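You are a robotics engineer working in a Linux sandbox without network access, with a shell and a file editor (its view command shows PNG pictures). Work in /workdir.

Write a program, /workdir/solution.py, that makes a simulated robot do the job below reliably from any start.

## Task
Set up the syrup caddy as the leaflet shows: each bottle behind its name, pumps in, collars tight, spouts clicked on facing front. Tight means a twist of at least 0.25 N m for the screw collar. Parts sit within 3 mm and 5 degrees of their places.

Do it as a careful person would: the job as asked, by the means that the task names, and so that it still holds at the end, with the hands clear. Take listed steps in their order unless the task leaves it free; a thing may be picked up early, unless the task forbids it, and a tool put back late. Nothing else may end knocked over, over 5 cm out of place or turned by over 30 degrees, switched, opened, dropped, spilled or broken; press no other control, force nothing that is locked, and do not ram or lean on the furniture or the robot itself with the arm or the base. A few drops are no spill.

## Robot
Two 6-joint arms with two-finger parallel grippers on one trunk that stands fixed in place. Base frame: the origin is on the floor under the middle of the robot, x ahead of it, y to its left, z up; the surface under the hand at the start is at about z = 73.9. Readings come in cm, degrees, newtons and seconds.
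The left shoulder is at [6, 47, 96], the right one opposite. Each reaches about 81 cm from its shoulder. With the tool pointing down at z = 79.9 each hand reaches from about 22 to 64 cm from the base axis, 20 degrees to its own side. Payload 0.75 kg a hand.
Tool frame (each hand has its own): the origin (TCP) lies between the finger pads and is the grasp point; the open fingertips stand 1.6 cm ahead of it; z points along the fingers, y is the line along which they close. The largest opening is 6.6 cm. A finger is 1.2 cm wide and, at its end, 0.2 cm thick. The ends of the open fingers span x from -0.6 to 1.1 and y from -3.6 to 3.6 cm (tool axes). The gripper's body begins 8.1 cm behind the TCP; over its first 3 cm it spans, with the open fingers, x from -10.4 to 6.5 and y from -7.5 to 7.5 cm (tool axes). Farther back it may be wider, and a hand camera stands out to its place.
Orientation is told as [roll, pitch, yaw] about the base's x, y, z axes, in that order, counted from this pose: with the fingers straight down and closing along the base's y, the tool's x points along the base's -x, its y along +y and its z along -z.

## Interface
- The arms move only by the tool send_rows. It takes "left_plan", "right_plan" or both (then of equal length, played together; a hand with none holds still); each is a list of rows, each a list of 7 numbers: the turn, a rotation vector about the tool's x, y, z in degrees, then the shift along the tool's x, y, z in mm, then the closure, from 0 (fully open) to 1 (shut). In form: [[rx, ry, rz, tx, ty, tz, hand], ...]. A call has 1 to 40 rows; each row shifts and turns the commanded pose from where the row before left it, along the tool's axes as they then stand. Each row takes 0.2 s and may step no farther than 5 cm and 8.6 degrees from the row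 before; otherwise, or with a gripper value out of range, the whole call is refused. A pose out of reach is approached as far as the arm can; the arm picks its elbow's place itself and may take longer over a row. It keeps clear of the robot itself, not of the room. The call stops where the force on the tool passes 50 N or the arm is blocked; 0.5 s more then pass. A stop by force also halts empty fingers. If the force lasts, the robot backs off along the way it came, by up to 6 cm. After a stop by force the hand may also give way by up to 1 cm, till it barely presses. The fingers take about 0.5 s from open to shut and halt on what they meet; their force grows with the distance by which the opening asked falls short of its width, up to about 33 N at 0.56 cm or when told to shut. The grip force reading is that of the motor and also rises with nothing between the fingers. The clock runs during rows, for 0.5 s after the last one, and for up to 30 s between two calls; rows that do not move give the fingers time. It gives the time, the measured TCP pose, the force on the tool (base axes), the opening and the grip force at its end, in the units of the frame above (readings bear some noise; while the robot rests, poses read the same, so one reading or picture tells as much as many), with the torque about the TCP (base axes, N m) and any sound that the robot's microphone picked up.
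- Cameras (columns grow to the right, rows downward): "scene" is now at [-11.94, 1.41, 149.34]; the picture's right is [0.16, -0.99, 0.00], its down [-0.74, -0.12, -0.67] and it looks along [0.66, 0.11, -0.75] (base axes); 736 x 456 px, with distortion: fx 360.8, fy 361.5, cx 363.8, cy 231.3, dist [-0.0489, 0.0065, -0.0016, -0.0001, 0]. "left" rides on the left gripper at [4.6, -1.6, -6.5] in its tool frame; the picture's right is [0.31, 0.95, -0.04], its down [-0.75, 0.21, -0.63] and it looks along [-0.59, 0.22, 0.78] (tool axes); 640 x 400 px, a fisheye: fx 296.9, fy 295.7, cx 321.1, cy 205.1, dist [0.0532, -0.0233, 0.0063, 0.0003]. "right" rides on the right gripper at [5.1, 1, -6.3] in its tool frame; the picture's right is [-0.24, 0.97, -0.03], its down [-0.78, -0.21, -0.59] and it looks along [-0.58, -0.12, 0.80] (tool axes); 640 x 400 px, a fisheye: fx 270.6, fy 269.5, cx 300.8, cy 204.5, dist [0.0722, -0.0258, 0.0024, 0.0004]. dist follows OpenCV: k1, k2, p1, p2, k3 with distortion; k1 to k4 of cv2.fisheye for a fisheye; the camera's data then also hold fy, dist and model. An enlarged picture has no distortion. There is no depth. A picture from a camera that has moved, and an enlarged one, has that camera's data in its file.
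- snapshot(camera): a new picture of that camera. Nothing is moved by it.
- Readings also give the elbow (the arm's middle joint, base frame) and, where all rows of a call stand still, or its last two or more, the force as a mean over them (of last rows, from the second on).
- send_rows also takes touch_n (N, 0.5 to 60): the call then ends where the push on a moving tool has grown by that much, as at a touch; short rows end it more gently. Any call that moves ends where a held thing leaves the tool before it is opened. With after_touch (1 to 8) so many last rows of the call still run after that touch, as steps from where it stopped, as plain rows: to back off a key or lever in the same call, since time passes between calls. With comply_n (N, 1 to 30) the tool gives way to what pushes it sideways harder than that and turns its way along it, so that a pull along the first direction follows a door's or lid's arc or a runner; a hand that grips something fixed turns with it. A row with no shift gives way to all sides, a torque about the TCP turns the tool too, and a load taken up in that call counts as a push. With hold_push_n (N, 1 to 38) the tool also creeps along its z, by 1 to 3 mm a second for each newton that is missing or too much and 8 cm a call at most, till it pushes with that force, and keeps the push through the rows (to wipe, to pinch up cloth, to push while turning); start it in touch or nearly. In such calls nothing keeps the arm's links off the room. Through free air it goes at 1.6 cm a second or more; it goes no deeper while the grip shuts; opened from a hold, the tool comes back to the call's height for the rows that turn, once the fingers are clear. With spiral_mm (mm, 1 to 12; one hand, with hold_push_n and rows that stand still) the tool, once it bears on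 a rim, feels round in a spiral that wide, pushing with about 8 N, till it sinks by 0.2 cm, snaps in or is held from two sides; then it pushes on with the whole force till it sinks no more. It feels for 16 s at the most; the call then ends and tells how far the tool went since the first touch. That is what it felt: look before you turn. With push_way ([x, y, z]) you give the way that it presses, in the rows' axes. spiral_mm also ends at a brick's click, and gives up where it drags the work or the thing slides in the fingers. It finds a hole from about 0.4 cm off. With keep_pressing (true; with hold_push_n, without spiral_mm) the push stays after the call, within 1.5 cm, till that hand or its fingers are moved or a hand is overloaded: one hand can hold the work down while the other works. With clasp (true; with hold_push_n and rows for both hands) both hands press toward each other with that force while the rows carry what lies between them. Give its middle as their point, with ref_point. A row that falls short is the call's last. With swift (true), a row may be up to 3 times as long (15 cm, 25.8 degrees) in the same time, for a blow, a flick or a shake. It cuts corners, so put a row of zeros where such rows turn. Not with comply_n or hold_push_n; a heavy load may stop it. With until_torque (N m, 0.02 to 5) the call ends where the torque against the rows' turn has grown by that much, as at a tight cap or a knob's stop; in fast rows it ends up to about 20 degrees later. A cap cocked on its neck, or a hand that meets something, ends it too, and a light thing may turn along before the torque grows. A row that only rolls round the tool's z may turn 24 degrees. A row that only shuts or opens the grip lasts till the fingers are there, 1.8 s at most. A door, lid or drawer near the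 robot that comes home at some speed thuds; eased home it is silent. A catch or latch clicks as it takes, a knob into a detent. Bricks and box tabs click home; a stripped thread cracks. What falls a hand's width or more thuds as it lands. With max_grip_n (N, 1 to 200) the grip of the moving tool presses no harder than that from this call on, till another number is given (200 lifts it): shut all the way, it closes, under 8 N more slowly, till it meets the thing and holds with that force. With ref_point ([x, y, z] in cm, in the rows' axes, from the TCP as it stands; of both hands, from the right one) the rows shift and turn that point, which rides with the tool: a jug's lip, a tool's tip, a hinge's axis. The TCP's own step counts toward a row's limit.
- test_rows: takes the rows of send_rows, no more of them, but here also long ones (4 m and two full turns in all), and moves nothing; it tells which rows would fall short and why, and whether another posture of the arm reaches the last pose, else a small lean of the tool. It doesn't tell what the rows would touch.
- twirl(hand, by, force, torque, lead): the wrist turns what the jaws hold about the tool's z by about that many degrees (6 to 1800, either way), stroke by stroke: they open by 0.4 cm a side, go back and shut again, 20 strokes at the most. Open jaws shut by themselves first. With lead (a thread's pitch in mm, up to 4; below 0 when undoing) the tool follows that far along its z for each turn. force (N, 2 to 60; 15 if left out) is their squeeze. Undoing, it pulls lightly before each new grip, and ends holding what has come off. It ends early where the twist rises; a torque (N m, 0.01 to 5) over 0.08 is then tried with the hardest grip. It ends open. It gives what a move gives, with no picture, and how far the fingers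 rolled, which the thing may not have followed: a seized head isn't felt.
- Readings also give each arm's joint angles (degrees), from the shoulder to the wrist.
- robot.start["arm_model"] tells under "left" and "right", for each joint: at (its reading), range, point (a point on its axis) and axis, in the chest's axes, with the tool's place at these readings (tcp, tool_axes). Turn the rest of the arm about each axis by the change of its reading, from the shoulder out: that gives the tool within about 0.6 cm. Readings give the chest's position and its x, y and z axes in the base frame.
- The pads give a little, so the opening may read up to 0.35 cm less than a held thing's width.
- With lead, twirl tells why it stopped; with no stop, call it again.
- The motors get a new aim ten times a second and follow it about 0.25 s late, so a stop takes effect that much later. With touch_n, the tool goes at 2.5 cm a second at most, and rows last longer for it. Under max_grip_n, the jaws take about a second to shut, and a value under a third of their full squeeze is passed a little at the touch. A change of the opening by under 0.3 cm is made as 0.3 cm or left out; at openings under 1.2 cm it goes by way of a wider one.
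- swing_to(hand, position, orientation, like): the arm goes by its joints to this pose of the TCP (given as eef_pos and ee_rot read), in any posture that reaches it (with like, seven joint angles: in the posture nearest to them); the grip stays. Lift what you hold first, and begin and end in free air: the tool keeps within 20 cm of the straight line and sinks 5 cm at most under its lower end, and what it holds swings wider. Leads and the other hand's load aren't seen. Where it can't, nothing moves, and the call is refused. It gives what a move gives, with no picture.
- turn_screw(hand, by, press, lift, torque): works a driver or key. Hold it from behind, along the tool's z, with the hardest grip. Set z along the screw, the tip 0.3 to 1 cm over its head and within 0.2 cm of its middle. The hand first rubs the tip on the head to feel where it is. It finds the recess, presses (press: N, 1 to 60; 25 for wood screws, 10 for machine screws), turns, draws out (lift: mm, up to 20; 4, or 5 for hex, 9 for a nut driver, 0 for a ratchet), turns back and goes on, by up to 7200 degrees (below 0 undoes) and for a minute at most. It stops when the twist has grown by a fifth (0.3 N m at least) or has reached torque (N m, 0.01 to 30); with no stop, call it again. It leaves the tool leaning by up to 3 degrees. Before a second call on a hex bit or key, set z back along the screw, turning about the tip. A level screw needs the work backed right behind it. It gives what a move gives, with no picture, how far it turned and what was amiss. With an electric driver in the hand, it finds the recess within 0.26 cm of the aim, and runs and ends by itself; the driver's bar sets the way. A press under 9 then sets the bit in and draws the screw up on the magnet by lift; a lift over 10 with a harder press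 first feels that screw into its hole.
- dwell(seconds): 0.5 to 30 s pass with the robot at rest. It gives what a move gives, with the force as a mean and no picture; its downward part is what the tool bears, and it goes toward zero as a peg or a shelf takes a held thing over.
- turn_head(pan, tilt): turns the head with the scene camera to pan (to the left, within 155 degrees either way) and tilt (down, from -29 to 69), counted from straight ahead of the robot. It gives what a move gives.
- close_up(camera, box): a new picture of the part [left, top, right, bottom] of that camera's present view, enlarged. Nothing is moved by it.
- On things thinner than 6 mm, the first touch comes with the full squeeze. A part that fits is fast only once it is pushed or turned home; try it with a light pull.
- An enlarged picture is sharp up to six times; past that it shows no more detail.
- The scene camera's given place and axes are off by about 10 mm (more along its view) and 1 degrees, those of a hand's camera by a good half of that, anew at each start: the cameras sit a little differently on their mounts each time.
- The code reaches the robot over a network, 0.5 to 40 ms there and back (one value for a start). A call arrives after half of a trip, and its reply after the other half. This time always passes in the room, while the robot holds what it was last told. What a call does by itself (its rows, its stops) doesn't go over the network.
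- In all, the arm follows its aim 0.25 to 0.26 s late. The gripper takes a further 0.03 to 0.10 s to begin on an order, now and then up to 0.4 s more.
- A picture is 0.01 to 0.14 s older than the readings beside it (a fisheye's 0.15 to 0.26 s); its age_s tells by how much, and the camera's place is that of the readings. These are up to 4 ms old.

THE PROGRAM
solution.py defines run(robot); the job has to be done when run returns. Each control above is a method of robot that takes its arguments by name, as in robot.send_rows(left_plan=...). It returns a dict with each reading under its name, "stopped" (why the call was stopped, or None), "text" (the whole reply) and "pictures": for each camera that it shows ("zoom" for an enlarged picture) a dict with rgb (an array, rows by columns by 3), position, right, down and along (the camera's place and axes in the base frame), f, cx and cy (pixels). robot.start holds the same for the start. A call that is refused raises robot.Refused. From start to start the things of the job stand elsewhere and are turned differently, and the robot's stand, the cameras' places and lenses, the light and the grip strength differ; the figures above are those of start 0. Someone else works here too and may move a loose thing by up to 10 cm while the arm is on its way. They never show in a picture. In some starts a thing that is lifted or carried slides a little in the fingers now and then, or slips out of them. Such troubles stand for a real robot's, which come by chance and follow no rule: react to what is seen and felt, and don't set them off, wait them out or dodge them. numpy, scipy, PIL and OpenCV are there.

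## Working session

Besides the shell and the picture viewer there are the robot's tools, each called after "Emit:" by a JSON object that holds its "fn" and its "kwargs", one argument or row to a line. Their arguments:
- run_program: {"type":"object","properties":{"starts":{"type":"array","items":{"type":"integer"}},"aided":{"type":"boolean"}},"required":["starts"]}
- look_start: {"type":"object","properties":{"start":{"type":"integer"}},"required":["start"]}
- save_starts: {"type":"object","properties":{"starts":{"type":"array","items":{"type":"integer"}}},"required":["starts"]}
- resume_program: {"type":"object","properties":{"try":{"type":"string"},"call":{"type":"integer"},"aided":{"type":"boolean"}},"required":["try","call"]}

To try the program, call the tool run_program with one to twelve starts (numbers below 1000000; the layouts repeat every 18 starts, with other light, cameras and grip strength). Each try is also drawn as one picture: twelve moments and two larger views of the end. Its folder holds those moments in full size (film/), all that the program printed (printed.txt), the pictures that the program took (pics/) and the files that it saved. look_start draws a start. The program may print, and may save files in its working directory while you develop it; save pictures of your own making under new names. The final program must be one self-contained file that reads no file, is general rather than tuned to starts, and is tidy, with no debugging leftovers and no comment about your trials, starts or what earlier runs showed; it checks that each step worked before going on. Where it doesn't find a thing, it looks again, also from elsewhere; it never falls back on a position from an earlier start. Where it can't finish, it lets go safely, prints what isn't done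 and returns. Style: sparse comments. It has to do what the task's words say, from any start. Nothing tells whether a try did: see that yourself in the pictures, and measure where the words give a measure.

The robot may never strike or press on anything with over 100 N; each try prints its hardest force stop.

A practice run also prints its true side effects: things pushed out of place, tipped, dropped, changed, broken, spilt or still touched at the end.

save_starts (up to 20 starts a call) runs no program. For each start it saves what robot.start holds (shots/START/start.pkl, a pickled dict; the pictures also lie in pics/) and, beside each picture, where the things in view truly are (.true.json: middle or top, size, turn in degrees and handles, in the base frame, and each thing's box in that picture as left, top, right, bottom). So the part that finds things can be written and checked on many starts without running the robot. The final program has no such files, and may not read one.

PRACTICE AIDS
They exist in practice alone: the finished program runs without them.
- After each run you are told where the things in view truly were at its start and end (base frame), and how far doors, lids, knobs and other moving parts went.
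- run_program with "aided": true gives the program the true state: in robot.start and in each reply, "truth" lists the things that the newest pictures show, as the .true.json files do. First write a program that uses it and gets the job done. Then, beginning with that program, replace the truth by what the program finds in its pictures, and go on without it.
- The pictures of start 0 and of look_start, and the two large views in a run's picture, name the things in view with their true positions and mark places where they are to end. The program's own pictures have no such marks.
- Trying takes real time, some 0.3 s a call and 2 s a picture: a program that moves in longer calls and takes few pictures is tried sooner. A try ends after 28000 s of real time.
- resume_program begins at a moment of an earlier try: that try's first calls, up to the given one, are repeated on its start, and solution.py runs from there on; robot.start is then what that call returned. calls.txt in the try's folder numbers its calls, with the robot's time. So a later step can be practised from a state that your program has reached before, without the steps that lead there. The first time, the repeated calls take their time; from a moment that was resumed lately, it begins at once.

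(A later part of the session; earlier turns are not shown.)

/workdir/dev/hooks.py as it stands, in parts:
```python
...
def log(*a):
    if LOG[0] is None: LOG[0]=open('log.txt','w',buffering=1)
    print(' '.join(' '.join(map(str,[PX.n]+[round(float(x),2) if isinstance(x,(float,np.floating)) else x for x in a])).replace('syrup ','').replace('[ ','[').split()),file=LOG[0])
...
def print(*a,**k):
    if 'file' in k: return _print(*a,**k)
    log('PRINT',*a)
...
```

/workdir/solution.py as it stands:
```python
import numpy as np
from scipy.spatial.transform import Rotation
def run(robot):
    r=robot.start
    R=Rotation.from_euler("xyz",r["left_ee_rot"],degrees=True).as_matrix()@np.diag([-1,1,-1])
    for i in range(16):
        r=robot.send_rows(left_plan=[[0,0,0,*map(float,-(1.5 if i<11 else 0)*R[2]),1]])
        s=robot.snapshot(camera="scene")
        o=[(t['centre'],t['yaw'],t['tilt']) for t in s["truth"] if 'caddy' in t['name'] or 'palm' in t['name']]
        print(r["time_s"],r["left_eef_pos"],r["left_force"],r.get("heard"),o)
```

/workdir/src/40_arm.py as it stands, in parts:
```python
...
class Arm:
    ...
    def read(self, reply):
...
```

```bash
cd /workdir && cat src/30_fit.py && sed -n 1,173p src/50_eyes.py
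```

```text
class Outline:
    """The visible edge points of a shape that stands at M in a camera's frame."""

    def __init__(self, view, shape, M, others=()):
        eye = inv(M)[:3, 3]
        rows = shape.edges(eye)
        rows = rows[~hidden(shape.solids, eye, rows[:, :3], -0.04)]
        self.total = max(rows[:, 10].sum(), 1e-6)
        P = apply(M, rows[:, :3])
        keep = view.sees(view.project(P)) & (P[:, 2] > 0.5)
        for other, N in others:
            N = inv(N)
            keep &= ~hidden(other.solids, N[:3, 3], apply(N, P), 0.08)
        rows = rows[keep]
        self.view, self.points, self.kind, self.weight = view, rows[:, :3], rows[:, 9], rows[:, 10]
        self.uv = view.project(P[keep])
        self.tangent = unit(view.project(apply(M, self.points + 0.01 * rows[:, 3:6])) - self.uv)
        self.normal = self.tangent[:, ::-1] * [1, -1]
        outward = view.project(apply(M, self.points + 0.01 * rows[:, 6:9])) - self.uv
        self.normal[(outward * self.normal).sum(1) < 0] *= -1

    def scan(self, reach):
        """Edge strength, 0 to 1, at each pixel across the outline."""
        t = np.arange(-reach - 2, reach + 3.0)
        at = self.uv[:, None] + t[:, None] * self.normal[:, None]
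        colour = np.mean([self.view.sample(at + k * self.tangent[:, None]) for k in (-2, -1, 0, 1, 2)], 0)
        inner, outer = colour[:, :-2], colour[:, 2:]
        slope = np.linalg.norm(inner - outer, axis=2)
        contrast = np.linalg.norm(np.log((inner + 15) / (outer + 15)), axis=2)[:, 1:-1]
        kind = self.kind[:, None]
        whiter = inner.min(2) - outer.min(2)
        slope[(kind == LIGHT) & (whiter < 0)] = 0
        slope[(kind == TINT) & (whiter > 0)] = 0
        slope[(kind == DARK) & (inner.max(2) > outer.max(2))] = 0
        a, b, c = slope[:, :-2], slope[:, 1:-1], slope[:, 2:]
        peak = (b > a) & (b >= c) & (contrast > 0.04)
        self.offset = t[2:-2] + np.clip(0.5 * (a - c) / np.minimum(a - 2 * b + c, -1e-9), -0.5, 0.5)
        self.strength = np.where(peak, contrast / (contrast + 0.1), 0)

    def moved(self, M):
        return ((self.view.project(apply(M, self.points)) - self.uv) * self.normal).sum(1)

    def match(self, moved, width):
        """For each point the likeliest edge of the picture, and how well it agrees."""
        good = self.strength * np.exp(-0.5 * ((self.offset - moved[:, None]) / width) ** 2)
        best = good.argmax(1)
        rows = np.arange(len(best))
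        return self.offset[rows, best], good[rows, best]


def outlines(sights, reach=0):
    """sights: (view, shape, pose in the camera, weight); those of no weight only hide others."""
    found = []
    for i, (view, shape, M, weight) in enumerate(sights):
        if weight > 0:
            o = Outline(view, shape, M, [s[1:3] for j, s in enumerate(sights) if j != i and s[0] is view])
            o.index, o.weight, o.total = i, o.weight * weight, o.total * weight
            if len(o.points):
                found.append(o)
                if reach:
                    o.scan(reach)
    return found


def slopes(sights, x, spread, lines):
    """How far the outlines have moved at x, and how they move with each parameter's spread."""
    def moved(y):
        now = sights(y)
        return np.concatenate([o.moved(now[o.index][2]) for o in lines])

    base = moved(x)
    J = np.zeros((len(base), len(x)))
    for k in np.flatnonzero(spread):
        J[:, k] = (moved(x + np.eye(len(x))[k] * spread[k] * 1e-3) - base) * 1e3
    return base, J


class Fit:
    """Moves parameters x (zero beforehand, give or take spread) till the shapes' edges lie on the pictures'."""

    def __init__(self, sights, spread, x=None, widths=(5, 3, 2, 1.3, 1.0)):
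        spread = np.asarray(spread, float)
        x = np.zeros(len(spread)) if x is None else np.array(x, float)
        safe = np.where(spread > 0, spread, 1)
        self.x, self.score, self.seen, self.guess, self.doubt = x, 0.0, 0.0, 0, np.diag(spread ** 2)
        for width in widths:
            lines = outlines(sights(x), int(2.5 * width + 2))
            if not lines:
                return
            _, J = slopes(sights, x, spread, lines)
            weight = np.concatenate([o.weight for o in lines])
            cuts = np.cumsum([len(o.weight) for o in lines])[:-1]
            dz = np.zeros(len(x))
            for _ in range(6):
                pairs = [o.match(m, width) for o, m in zip(lines, np.split(J @ dz, cuts))]
                offset, good = map(np.concatenate, zip(*pairs))
                w = weight * good / (1.5 * width) ** 2
                H = J.T @ (J * w[:, None]) + np.eye(len(x))
                dz = np.linalg.solve(H, J.T @ (w * offset) - x / safe * (spread > 0))
            x = x + dz * spread
        self.x = x
        self.score = float(weight @ good / weight.sum())
        self.seen = float(weight.sum() / sum(o.total for o in lines))
        self.doubt = np.linalg.inv(H) * np.outer(spread, spread)

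    @property
    def worth(self):
        return self.score * (0.7 + 0.3 * self.seen)


def edge_field(view, blur):
    """Per pixel: the doubled direction of colour edges, and the ways in which it gets whiter and brighter."""
    if blur not in view.fields:
        def slope(a):
            return [cv2.Sobel(a, cv2.CV_32F, *d, scale=0.25) for d in ((1, 0), (0, 1))]

        colour = np.log(cv2.GaussianBlur(view.rgb, (0, 0), 1.1) + 30)
        gx, gy = slope(colour)
        xx, yy, xy = (gx * gx).sum(2), (gy * gy).sum(2), (gx * gy).sum(2)
        maps = [(xx - yy) / (xx + yy + 0.006), 2 * xy / (xx + yy + 0.006)]
        for level in (colour.min(2), colour.max(2)):
            gx, gy = slope(level)
            size = np.hypot(gx, gy)
            maps += [g * size / (size * size + 0.005) for g in (gx, gy)]
        view.fields[blur] = np.dstack([cv2.GaussianBlur(m * view.usable, (0, 0), blur) * view.usable for m in maps])
    return view.fields[blur]


def sweep(sights, reach, blur, keep):
    """The best-looking parameters on a grid; reach tells how far each one is varied."""
    axes = list(reach)
    lines = outlines(sights(np.zeros(6)))
    if not lines:
        return []
    nudged = [sights(np.eye(6)[k] * reach[k] * 0.01) for k in axes]
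    flows = [np.stack([o.view.project(apply(n[o.index][2], o.points)) - o.uv for n in nudged], 0) * 100 for o in lines]
    pixels = np.sqrt((np.concatenate(flows, 1) ** 2).sum(2).mean(1))
    counts = np.ceil(pixels / (1.3 * blur))
    counts = np.ceil(counts * min(1.0, (20000 / np.prod(2 * counts + 1)) ** (1 / len(axes))))
    trials = np.stack(np.meshgrid(*[np.arange(-n, n + 1) / max(n, 1) for n in counts]), -1).reshape(-1, len(axes))
    total = np.zeros(len(trials))
    for o, flow in zip(lines, flows):
        field = edge_field(o.view, blur)
        (nx, ny), kind = o.normal.T, o.kind
        white, dark = (kind == TINT) * 1.0 - (kind == LIGHT), kind == DARK
        plain = np.where(kind == ANY, 1.0, 0.5)
        wanted = np.stack([plain * (nx * nx - ny * ny), plain * 2 * nx * ny,
                           white * nx, white * ny, dark * nx, dark * ny], 1) * o.weight[:, None]
        for i in range(0, len(trials), 500):
            u, v = [np.clip(o.uv[:, k] + 0.5 + trials[i:i + 500] @ flow[..., k], 0, top - 1).astype(int)
                    for k, top in enumerate((o.view.w, o.view.h))]
            found = field.reshape(-1, 6).take(v * o.view.w + u, 0)
            total[i:i + 500] += found.reshape(len(u), -1) @ wanted.ravel().astype(np.float32)
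    total /= sum(0.7 * o.weight.sum() + 0.3 * o.total for o in lines)
    best = []
    for _ in range(keep):
        i = total.argmax()
        if total[i] <= 0:
            break
        x = np.zeros(6)
        x[axes] = trials[i] * [reach[k] for k in axes]
        best.append((total[i], x))
        total[np.linalg.norm((trials - trials[i]) * pixels, axis=1) < 2.5 * blur] = 0
    return best


def search(guesses, spread, reach, blur=3.0, keep=3):
    """The best fit that begins with a sweep round one of the guesses; its guess tells which."""
    found = sorted(((value, i, x) for i, sights in enumerate(guesses) for value, x in sweep(sights, reach, blur, keep)),
                   key=lambda c: -c[0])
    fits, starts = [], [c for c in found[:keep] if c[0] > 0.6 * found[0][0]]
    for _, i, x in starts + [(0, 0, None)] * (len(guesses) == 1 or not starts):
        fits.append(Fit(guesses[i], spread, x, (4, 2.5, 1.5, 1.0)))
        fits[-1].guess = i
    return max(fits, key=lambda fit: fit.worth)
class Thing:
    def __init__(self, shape, T):
        self.shape, self.T = shape, T

    @property
    def at(self):
        return self.T[:3, 3]


class Shot:
    """A picture, its camera's true pose, and the poses of the fingers that may hide something in it."""

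    def __init__(self, view, T, fingers):
        self.view, self.T, self.fingers = view, T, fingers
        self.back = inv(T)

    def pixel(self, points):
        return self.view.project(apply(self.back, points))

    def colour(self, points):
        return self.view.sample(self.pixel(points))

    def on_level(self, uv, z):
        rays = self.view.rays(uv) @ self.T[:3, :3].T
        return self.T[:3, 3] + rays * (z - self.T[2, 3]) / rays[..., 2:]


def finger_poses(T, gap):
    return [T @ np.diag([1.0, side, 1, 1]) @ pose([0, gap / 2, 0]) for side in (-1, 1)]


class Eyes:
    """Takes pictures, measures things in them, and works out the errors of the arms and cameras from the caddy."""

    SCENE_SPREAD = np.array([0.8, 0.8, 1.5, 0.015, 0.015, 0.015])
    ARM_SPREAD = np.r_[np.array([0.8, 0.8, 0.6, 2.5, 1.5, 2.5, 0, 0.05, 0.05, 0.5, 0.4, 0]) * DEG,
                       0.03, 0.03, 0.05, 0.005, 0.005, 0.004]
    STANCE_SPREAD = np.array([4, 4, 0.2])

    def __init__(self, robot, arms):
        self.robot, self.arms = robot, arms
        self.scene_error, self.size, self.table = np.zeros(6), 1.0, 73.9
        self.stances, self.sightings = [], []

    def face(self, pan, tilt):
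        self.robot.turn_head(pan=pan, tilt=tilt)
        self.whole = View(self.robot.snapshot(camera="scene")["pictures"]["scene"])
        self.lenses = {arm: View(self.robot.start["pictures"][arm.hand]) for arm in self.arms}

    def enlarged(self, camera, lens, T, point, half, aspect):
        P = apply(inv(T), point)
        size = np.array([lens.w, lens.h])
        extent = half * lens.f[0] / (norm(P) if lens.model == "fisheye" else P[2]) * np.array([1, aspect])
        extent *= min(1.0, (size / 2 / extent).min())
        middle = np.clip(lens.project(P), extent, size - extent)
        corners = [int(v) for v in np.rint(np.r_[middle - extent, middle + extent])]
        return View(self.robot.close_up(camera=camera, box=corners)["pictures"]["zoom"])

    def scene(self, point=None, half=None):
        if point is None:
            view = View(self.robot.snapshot(camera="scene")["pictures"]["scene"])
        else:
            view = self.enlarged("scene", self.whole, self.whole.T @ step(self.scene_error), point, half, 0.62)
        fingers = [F for arm in self.arms if not arm.parked for F in finger_poses(arm.T, arm.gap)]
        return Shot(view, view.T @ step(self.scene_error), fingers)

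    def hand(self, arm, point=None, half=None):
        T = arm.camera(arm.q, arm.cal)
        if point is None:
            view = View(self.robot.snapshot(camera=arm.hand)["pictures"][arm.hand])
        else:
            view = self.enlarged(arm.hand, self.lenses[arm], T, point, half, 1.0)
        return Shot(view, T, finger_poses(arm.T, arm.gap))

    def screens(self, shot, T, things, margin):
        """Those of the things that may stand between the camera and what lies at T."""
        eye = shot.T[:3, 3]
        sight = unit(T[:3, 3] - eye)
        return [(shot.view, t.shape, shot.back @ t.T @ scaled(self.size), 0) for t in things
                if norm(np.cross(t.at - eye, sight)) < np.abs(t.shape.points).max() * 1.5 + margin]

    def measure(self, things, shots, spread, reach=None, screens=(), pivot=None, guesses=None, **options):
        """Fits things as one body, moved about the pivot; the fit's move takes them to where they are seen."""
        lead, size = things[0], scaled(self.size)
        pivot = pose(apply(lead.T @ size, lead.shape.core)) if pivot is None else pivot
        leaps = [np.eye(4)] if guesses is None else [T @ inv(lead.T) for T in guesses]
        hiding = [(s.view, FINGER, s.back @ F, 0) for s in shots for F in s.fingers]
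        for s in shots:
            hiding += self.screens(s, pivot, [t for t in screens if t not in things], np.abs(lead.shape.points).max())

        def moved(leap, x):
            about = pose(apply(leap, pivot[:3, 3]), pivot[:3, :3])
            return about @ step(x) @ inv(about) @ leap

        def sights(leap, x):
            move = moved(leap, x)
            return [(s.view, t.shape, s.back @ move @ t.T @ size, 1) for s in shots for t in things] + hiding

        trials = [functools.partial(sights, leap) for leap in leaps]
        fit = search(trials, spread, reach, **options) if reach else Fit(trials[0], spread)
        fit.move = moved(leaps[fit.guess], fit.x)
        fit.T = fit.move @ lead.T
        return fit

    def locate(self, part, shot, spread, reach, screens, pivot=None, **options):
        """Measures one part; a spout's thin nozzle and a held bottle's body are also sought to the sides."""
        screens = [thing for thing in screens if thing is not part]
        fit = self.measure([part], [shot], spread, reach, screens, pivot, **options)
        if part.shape is SPOUT:
            yaws, reach = range(-30, 31, 3), None
        elif part.shape is BOTTLE and pivot is not None:
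            yaws, reach = range(-12, 13, 4), {3: 0.12, 4: 0.12}
            spread, pivot = [0.2, 0.2, 0.3, 0.07, 0.07, 0.1], fit.T @ pose(UP * NECK_TOP * self.size)
        else:
            return fit
        turned = [Thing(part.shape, fit.T @ pose(R=about_z(yaw))) for yaw in yaws]
        others = [self.measure([thing], [shot], spread, reach, screens, pivot, keep=2) for thing in turned]
        better = [f for f in others if f.seen > fit.seen - 0.05 and f.score > fit.score + 0.03]
        return max([fit] + better, key=lambda f: f.worth)

    def find_fingers(self, arm, views):
        """Sets the camera's place on the hand by the outlines of the open fingers."""
        def sights(mount, x):
            return [(view, FINGER, F, 1) for view, gap in views for F in finger_poses(inv(mount @ step(x)), gap)]

        mounts = [arm.mount @ pose(UP * z) for z in (0, -1.4, 1.4)]
        fit = search([functools.partial(sights, mount) for mount in mounts], [0.4, 0.4, 0.8, 0.007, 0.007, 0.007],
                     {0: 1.3, 1: 1.3, 2: 0.7}, keep=4)
        if fit.score < 0.5:
            raise Trouble(f"the {arm.hand} camera does not show its fingers")
        arm.mount = mounts[fit.guess] @ step(fit.x)

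    def note(self, shot, fit, arm=None):
        """Keeps where the caddy, in its latest stance, lay in a picture."""
        seen = shot.back @ fit.T
        seen[:3, 3] /= self.size
        floor = np.diag([0.03, 0.03, 0.03, 0.002, 0.002, 0.002]) ** 2
        trust = np.linalg.cholesky(np.linalg.inv(fit.doubt + floor)).T
        self.sightings.append((len(self.stances) - 1, arm, arm.q if arm else shot.view.T, inv(seen), trust))

    def calibrate(self):
        """Gives the caddy's latest pose."""
        spread = np.r_[0.7, 0.04, self.SCENE_SPREAD, self.ARM_SPREAD, self.ARM_SPREAD,
                       np.tile(self.STANCE_SPREAD, len(self.stances))]

        def unpack(z):
            x = z * spread
            stances = [pose([*T[:2, 3] + d[:2], 73.9 + x[0]], about_z(yaw_of(T) + d[2] / DEG))
                       for T, d in zip(self.stances, x[44:].reshape(-1, 3))]
            return 1.01 + x[1], x[2:8], dict(zip(self.arms, (x[8:26], x[26:44]))), stances

        @functools.lru_cache(maxsize=200)
        def camera(i, errors):
            _, arm, reading, _, _ = self.sightings[i]
            return inv(arm.camera(reading, np.array(errors)) if arm else reading @ step(errors))

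        def misses(z):
            size, scene_error, cals, stances = unpack(z)
            out = [z]
            for i, (stance, arm, _, seen, trust) in enumerate(self.sightings):
                M = camera(i, tuple(cals[arm] if arm else scene_error)) @ stances[stance]
                M[:3, 3] /= size
                M = seen @ M
                miss = trust @ np.r_[M[:3, 3], cv2.Rodrigues(M[:3, :3])[0].ravel()]
                out.append(miss / (1 + miss @ miss / 16) ** 0.3)
            return np.concatenate(out)

        z = least_squares(misses, np.zeros(len(spread)), method="lm", ftol=1e-4).x
        self.size, self.scene_error, cals, stances = unpack(z)
        self.table = stances[-1][2, 3]
        for arm in self.arms:
            arm.cal = cals[arm]
        return stances[-1]
```

```bash
cd /workdir && cat src/70_plan.py
```

```text
MOST_BURDEN = 10.6
FINGERTIP = np.array([0.37, 0, 1.6])
NO_PLAN = (-np.inf, None, None, None)


def slant_of(T):
    return 180 - lean_of(T)


@functools.lru_cache(maxsize=None)
def holds(shape, size):
    """The tool's poses, in a part's frame, in which the fingers meet nothing but the place to be gripped."""
    proud = shape.points[np.hypot(*shape.points[:, :2].T) > shape.width / 2 + 0.25] * size
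    slants = [0, 180] + [s * a for s in (1, -1) for a in (12, 25, 35, 45, 52, 60, 72, 90, 128, 140, 155)]
    found = []
    for slant, yaw in itertools.product(slants, range(0, 360, 10 if shape is SPOUT else 15)):
        R = tool(yaw, slant)
        hold = pose(shape.core * size - R @ shape.pad, R)
        fingers = finger_poses(hold, shape.width * size) + finger_poses(hold, shape.opening)
        if all((FINGER.solids[0].distance(apply(inv(F), proud)) > 0.1).all() for F in fingers):
            found.append(hold)
    return found


class Planner:
    """Chooses grips and ways that the arms can reach and that leave room round the hand."""

    def __init__(self, world):
        self.world, self.eyes, self.failed = world, world.eyes, []

    def room(self, T, gap, but):
        points, wanted = hand_points(gap)
        return (self.world.distances(apply(T, points), but) / wanted).min()

    def hover(self, arm, T):
        """A pose above T from which the hand passes over everything."""
        tops = [self.world.bulk(t)[:, 2].max() for t in self.world.things]
        T = up(T, max(max(tops + [self.eyes.table + 16]) + 4.5 - T[2, 3], 0))
        inward = -about_z(arm.heading(T[:3, 3]))[:, 0]
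        return next((H for H in (shifted(T, inward * d) for d in range(0, 16, 2)) if arm.ease(H) > 6), T)

    def comfort(self, arm, T, gap, rise, but):
        """1 where the hand has all the room and reach it needs round about T, 0 or less where it has none."""
        near, _, lifted = poses = self.round_about(T, rise)
        room = 1.0
        for P in (T, back(T, 2.5), near, up(near, 4), up(T, 2), lifted):
            room = min(room, self.room(P, gap, but))
            if room <= 0:
                return room
        ease = arm.ease(*poses) / 12
        return min(room, ease) if ease > 0 and arm.ease(self.hover(arm, near), near) > 2 else 0

    def round_about(self, T, rise):
        return T @ pose([-1, 0, -5.5]), T, up(T, rise)

    def strain(self, arm, T):
        twist = wrap(yaw_of(T[:3, :3] @ DOWN_TOOL) - arm.heading(T[:3, 3]))
        return (twist / 300) ** 2 + 0.3 * abs(T[2, 1]) + 0.2 * max(T[2, 0], 0)

    def grudge(self, T):
        """The cost of a grip that is much like those that have failed."""
        return 0.25 * sum(norm((T - F)[:3, 3]) < 2 and norm(turn_of(T[:3, :3] @ F[:3, :3].T)) < 25 * DEG for F in self.failed)

    def lift(self, part):
        """How far a part is raised before it is carried."""
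        long = part.shape is PUMP or (part.shape is BOTTLE and lean_of(part.T) > 20)
        return 11.3 * self.eyes.size if long else 3.0

    def choose(self, arms, part, ends, but=()):
        """The best (worth, arm, hold, end pose) to take a part with; ends(hold) lists end poses with their costs."""
        shape, options, lift = part.shape, [], self.lift(part)
        for rank, arm in enumerate(arms):
            for i, hold in enumerate(holds(shape, round(self.eyes.size, 2))):
                if slant_of(part.T @ hold) < 50:
                    cost = self.strain(arm, part.T @ hold) + 0.3 * rank + self.grudge(part.T @ hold)
                    options += [(cost + extra + self.strain(arm, end @ hold), arm, i, hold, end) for end, extra in ends(hold)]
        best, taking = NO_PLAN, {}
        nearest = min(self.eyes.arms, key=lambda arm: norm(self.world.core(part) - arm.chain.shoulder))
        for cost, arm, i, hold, end in sorted(options, key=lambda option: option[0]):
            if 1 - cost <= best[0]:
                break
            if (arm, i) not in taking:
                taking[arm, i] = self.comfort(arm, part.T @ hold, shape.opening, lift, [part])
                excess = max(arm.burden(part.T @ hold, shape.weight) - MOST_BURDEN, 0) if taking[arm, i] > 0 else 0
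                if excess > 0.3 and arm is not nearest:
                    taking[arm, i] = 0
                elif taking[arm, i] > 0.6:
                    taking[arm, i] -= min(excess, 1.5) / 5
            if taking[arm, i] < 0.25 or taking[arm, i] - cost < best[0] + 0.02:
                continue
            comfort = min(taking[arm, i], self.comfort(arm, end @ hold, shape.opening, shape.rise + 2.2, [part, *but]))
            if comfort < 0.25 or comfort - cost < best[0] + 0.02 or arm.burden(end @ hold, shape.weight) > MOST_BURDEN:
                continue
            if not arm.allowed(*self.round_about(part.T @ hold, lift)):
                taking[arm, i] = 0
            elif arm.allowed(*self.round_about(end @ hold, shape.rise)):
                best = comfort - cost, arm, hold, end
        return best

    def spots(self, part):
        """Free places on the table, from its right to its left."""
        world, found = self.world, []
        depth = world.free_table([t for t in world.things if t is part or norm((t.at - world.caddy.at)[:2]) < 10])
        taken = np.vstack([world.bulk(t)[:, :2] for t in world.things if t is not part])
        wanted = 11 if part.shape is PUMP else 6.5 if lean_of(part.T) < 20 else 8
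        for x, y, span in ((37, -29, 8), (43, -4, 4), (41, 3, 4), (37, 20, 8)):
            cells = lattice([x - span, y - span], [x + span, y + span], 1)
            room = np.minimum(np.minimum(depth(cells) + 2, np.linalg.norm(cells[:, None] - taken, axis=2).min(1)), wanted)
            best = (room - 0.1 * np.linalg.norm(cells - [x, y], axis=1)).argmax()
            if room[best] > 0.75 * wanted:
                found.append(cells[best])
        return found

    def rests(self, part, worker, rest, spots):
        """Ends for choose that leave a part on the table, near enough to the given rest to settle into it."""
        shape, size = part.shape, self.eyes.size

        def ends(hold):
            if slant_of(rest[0] @ hold[:3, :3]) > 54:
                return []
            found = []
            for R, spot in itertools.product(rest, spots):
                along = R @ hold[:3, 2]
                short = max(np.arccos(np.clip(-along[2], -1, 1)) - 39 * DEG, 0)
                R = turn(unit(np.cross(UP, along)) * short) @ R
                bulk = shape.points @ R.T * size
                end = pose([*spot - bulk[:, :2].mean(0), self.eyes.table - bulk[:, 2].min()], R)
                away = spot - worker.chain.shoulder[:2]
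                far = max(norm(away) - 60, 0) / 10 + max(42 - norm(away), 0) / 40
                found.append((end, short + far + 0.3 * (1 + unit(away) @ R[:2, 2])))
            return found

        return ends

    def regrip(self, arms, part, worker):
        """How to lay a part down so that it is nearer to upright, or better to reach for the worker."""
        shape, spots, yaws = part.shape, self.spots(part), range(0, 360, 30)
        sides = {BOTTLE: [], PUMP: [resting(84, 0, yaws)], COLLAR: [resting(0, roll, yaws) for roll in (-90, 90)],
                 SPOUT: [resting(12, roll, yaws) for roll in (-90, 90)]}[shape]
        stages = [[] if shape is PUMP else [resting(0, 0, yaws)], sides, [[about_z(yaw) @ part.T[:3, :3] for yaw in yaws]]]
        for stage in stages:
            plans = [self.choose(arms, part, self.rests(part, worker, rest, spots)) for rest in stage]
            if any(plan[1] for plan in plans):
                return max(plans, key=lambda plan: plan[0])
        return NO_PLAN

    def rake(self, arms, part):
        """For a part that is hemmed in: an arm, the pose of its shut fingers on the part, and the shift into the open."""
        world, bulk = self.world, self.world.bulk(part)
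        top = np.r_[world.core(part)[:2], bulk[:, 2].max()]
        over = top + hoops((3, 3), (6, 6), (6, 9))

        def openness(shift):
            way = np.vstack([bulk + t * shift + 0.5 * UP for t in np.linspace(0.2, 1, 8)])
            return (np.minimum(world.distances(over + shift, [part]), 3).mean() + 3 * min(world.distances(way, [part]).min(), 0.2)
                    - 0.03 * norm(shift) - 0.03 * abs(top[0] + shift[0] - 42))

        shifts = sorted((about_z(yaw)[:, 0] * d for yaw in range(0, 360, 20) for d in (4, 7)), key=openness, reverse=True)
        axes = [tool(yaw, tilt) @ about_z(roll) for yaw in range(0, 360, 15) for tilt in (10, 25, 35, 41, 47) for roll in range(0, 360, 45)]
        for shift in shifts[:6]:
            poses = [pose(top - 0.3 * unit(shift) - R @ FINGERTIP, R) for R in axes]
            rooms = [min(self.room(T, 0, [part]), self.room(shifted(T, shift), 0, [part]), 1) for T in poses]
            for room, T in sorted(zip(rooms, poses), key=lambda pair: slant_of(pair[1]) / 200 + self.strain(arms[0], pair[1]) / 3 - pair[0]):
                for arm in arms if room > 0.2 else []:
                    way = self.hover(arm, back(T, 7)), back(T, 7), T, shifted(T, shift), back(shifted(T, shift), 4)
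                    if arm.ease(*way) > 5 and arm.allowed(*way):
                        return arm, T, shift
        raise Trouble(f"no hand can get at the {part.shape.name} where it lies")

    def route(self, arm, part, end):
        """The tool's poses on a short, low and clear way to end, with the part in the hand."""
        start, last = arm.T, arm.solve(end)
        if last is None:
            raise Trouble(f"the {arm.hand} arm cannot reach the place of the {part.shape.name}")
        bulk = apply(inv(start) @ part.T, part.shape.points * self.eyes.size)
        asides = [np.zeros(3)] + [about_z(yaw)[:, 0] * d for yaw in range(90, 271, 30) for d in (9, 14)]
        ways = []
        for rise, aside, side in itertools.product((0, 4, 8, 12, 17), asides, (1, -1, 0)):
            raised = start[:3, 3] + UP * rise
            over = np.r_[end[:2, 3], max(raised[2], end[2, 3])]
            corners = np.array([start[:3, 3], raised, raised + aside, over + 9 * side * self.world.caddy.T[:3, 0], over, end[:3, 3]])
            reach = np.linalg.norm((corners - arm.chain.shoulder)[:, :2], axis=1)
            stretch = max(reach.max() - max(reach[0], reach[-1], 57), 0)
            ways.append((np.linalg.norm(np.diff(corners, axis=0), axis=1).sum() + rise + (6 + 30 * arm.load) * stretch, corners))
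        best = np.inf, None
        for cost, corners in sorted(ways, key=lambda way: way[0]):
            if cost >= best[0]:
                break
            points = np.vstack([corners[:1]] + [np.linspace(a, b, int(norm(b - a) / 2.5) + 2)[1:]
                                                for a, b in zip(corners, corners[1:]) if norm(b - a) > 0.01])
            gone = np.cumsum(np.linalg.norm(np.diff(points, axis=0) * [1, 1, 0.2], axis=1))
            poses = []
            for point, share in zip(points[1:], gone / gone[-1]):
                T = pose(point, arm.chain.forward(arm.q + arm.bend(arm.q) + share * (last - arm.q))[:3, :3])
                wanted = min(0.4 + 0.35 * min(norm(point - points[0]), norm(point - points[-1])), 2.2)
                room = min(self.world.distances(apply(T, bulk), [part]).min() / wanted, self.room(T, part.shape.width, [part]))
                cost += 60 * max(1 - room, 0) ** 2
                poses.append(T)
                if cost >= best[0]:
                    break
            if cost < best[0] and arm.ease(*poses) > 1:
                best = cost, poses[:-1] + [end]
        if best[1] is None:
            raise Trouble(f"there is no way to carry the {part.shape.name}")
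        return best[1]

    def drag(self):
        """The caddy's poses on its way over bare table to where both hands reach it well."""
        caddy = self.world.caddy
        depth = self.world.free_table([caddy])
        foot, now = CADDY.points * self.eyes.size, np.r_[caddy.at[:2], yaw_of(caddy.T)]

        def stance(state):
            return pose([*state[:2], self.eyes.table], about_z(state[2]))

        def cost(way):
            states = np.vstack([np.linspace(now, way[0], 10), np.linspace(*way, 6)])
            rubs = sum(max(2 - depth(apply(stance(state), foot)).min(), 0) ** 2 for state in states)
            return rubs + 0.2 * (norm((way[0] - now)[:2]) + norm((way[1] - way[0])[:2])) + norm(way[1][:2] - WORK_PLACE)

        pull = np.clip(now[0] - 39, 1, 14)
        ways = [(now + [-pull, pull * np.tan(veer * DEG), -share * now[2]], np.r_[WORK_PLACE + shift, 0])
                for veer in range(-45, 46, 5) for share in (0, 0.5, 1) for shift in ([0, 0], [0, -4], [-3, 0], [0, 3])]
        corners = np.array([now, *min(ways, key=cost)])
        marks = np.r_[0, np.cumsum(np.linalg.norm(np.diff(corners, axis=0) * [1, 1, 0.2], axis=1))]
        stops = np.r_[np.arange(0.6, 4, 0.6), 4.6, np.arange(6, marks[-1] + 5, 2.5)]
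        return [stance(state) for state in np.transpose([np.interp(stops, marks, values) for values in corners.T])]
```

```bash
cd /workdir && cat ed.py && cat dev/main6.py && grep -n "def restore" -A22 dev/*.py | head -50; cat mk.sh fin.sh; python - <<'E'
import glob,re,numpy as np
v=[]
for f in glob.glob('runs/03[0-5]_start*/log.txt'):
    L=open(f).read().split('\n')
    for a,b in zip(L,L[1:]):
        if ' glide ' in a and ' lower True' in b:
            m=np.array([list(map(int,x.split())) for x in re.findall(r'\[(-?\d+ -?\d+ -?\d+)\]',a)])
            v.append((np.hypot(m[:,0],m[:,1]).max(),f,a.split()[0]))
v.sort(reverse=True); print(len(v),v[:8])
E
```

```text
def sub(f,a,b,n=1):
    p='/workdir/'+f; s=open(p).read(); assert s.count(a)>=1,(f,a); assert n==0 or s.count(a)==n,(f,a,s.count(a)); open(p,'w').write(s.replace(a,b))
def method(f,name,new):
    import re
    p='/workdir/'+f; s=open(p).read(); m=re.search(r'    def '+name+r'\(.*?(?=\n\n    def |\n\n    # |\n\n    @|\n\n\nclass |\n\n\ndef |\n*\Z)',s,re.S); assert m,name
    open(p,'w').write(s[:m.start()]+new.strip('\n')+s[m.end():])
def main(robot):
    job=restore('031','collar1')
    for n in (1,2,3): job.fit_on(COLLAR,n)
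    job.clear_hands(); verdict(job)
dev/hooks.py:131:def restore(run,name):
dev/hooks.py-132-    class U(pickle.Unpickler):
dev/hooks.py-133-        def persistent_load(s,k): return named()[k]
dev/hooks.py-134-    st=os.getcwd().split('_start')[-1].split('_')[0]
dev/hooks.py-135-    job,PX.n,t,PX.start0=U(open(glob.glob(f'/workdir/runs/{run}_start{st}/ck_{name}.pkl')[0],'rb')).load(); PX.start=PX.start0
dev/hooks.py-136-    return job
dev/hooks.py-137-def run(robot):
dev/hooks.py-138-    PX.bind(robot); PX.start0={k:v for k,v in robot.start.items() if k!='pictures'}
dev/hooks.py-139-    t0=time.time()
dev/hooks.py-140-    try: main(PX)
dev/hooks.py-141-    except Exception: log(traceback.format_exc())
dev/hooks.py-142-    pickle.dump(KEEP,open('fits.pkl','wb')); pickle.dump(BENCH,open('bench.pkl','wb'))
dev/hooks.py-143-    log('END real',time.time()-t0,'cpu',time.process_time())
dev/hooks.py-144-traced(World,'seek',after=lambda s,r,sh:[sh.name,len(s.things)])
#!/bin/bash
cd /workdir; for f in src/[1-8]*.py dev/hooks.py "$@"; do cat $f; echo; echo; done > solution.py; python -c "exec(compile(open('solution.py').read(),'solution.py','exec'))"
#!/bin/bash
cd /workdir; python - <<'P'
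import glob
s="\n\n\n".join(open(f).read().strip("\n") for f in sorted(glob.glob('src/[1-9]*.py')))+"\n"
open('solution.py','w').write(s); exec(compile(s,'solution.py','exec')); print(len(s.splitlines()),'lines')
P
192 [(np.float64(37.57658845611187), 'runs/034_start222/log.txt', '348'), (np.float64(32.2490309931942), 'runs/034_start223/log.txt', '362'), (np.float64(32.2490309931942), 'runs/031_start210/log.txt', '516'), (np.float64(31.400636936215164), 'runs/035_start235/log.txt', '401'), (np.float64(31.304951684997057), 'runs/034_start223/log.txt', '173'), (np.float64(31.0), 'runs/035_start228/log.txt', '209'), (np.float64(29.732137494637012), 'runs/031_start210/log.txt', '313'), (np.float64(29.410882339705484), 'runs/035_start221/log.txt', '509')]
```

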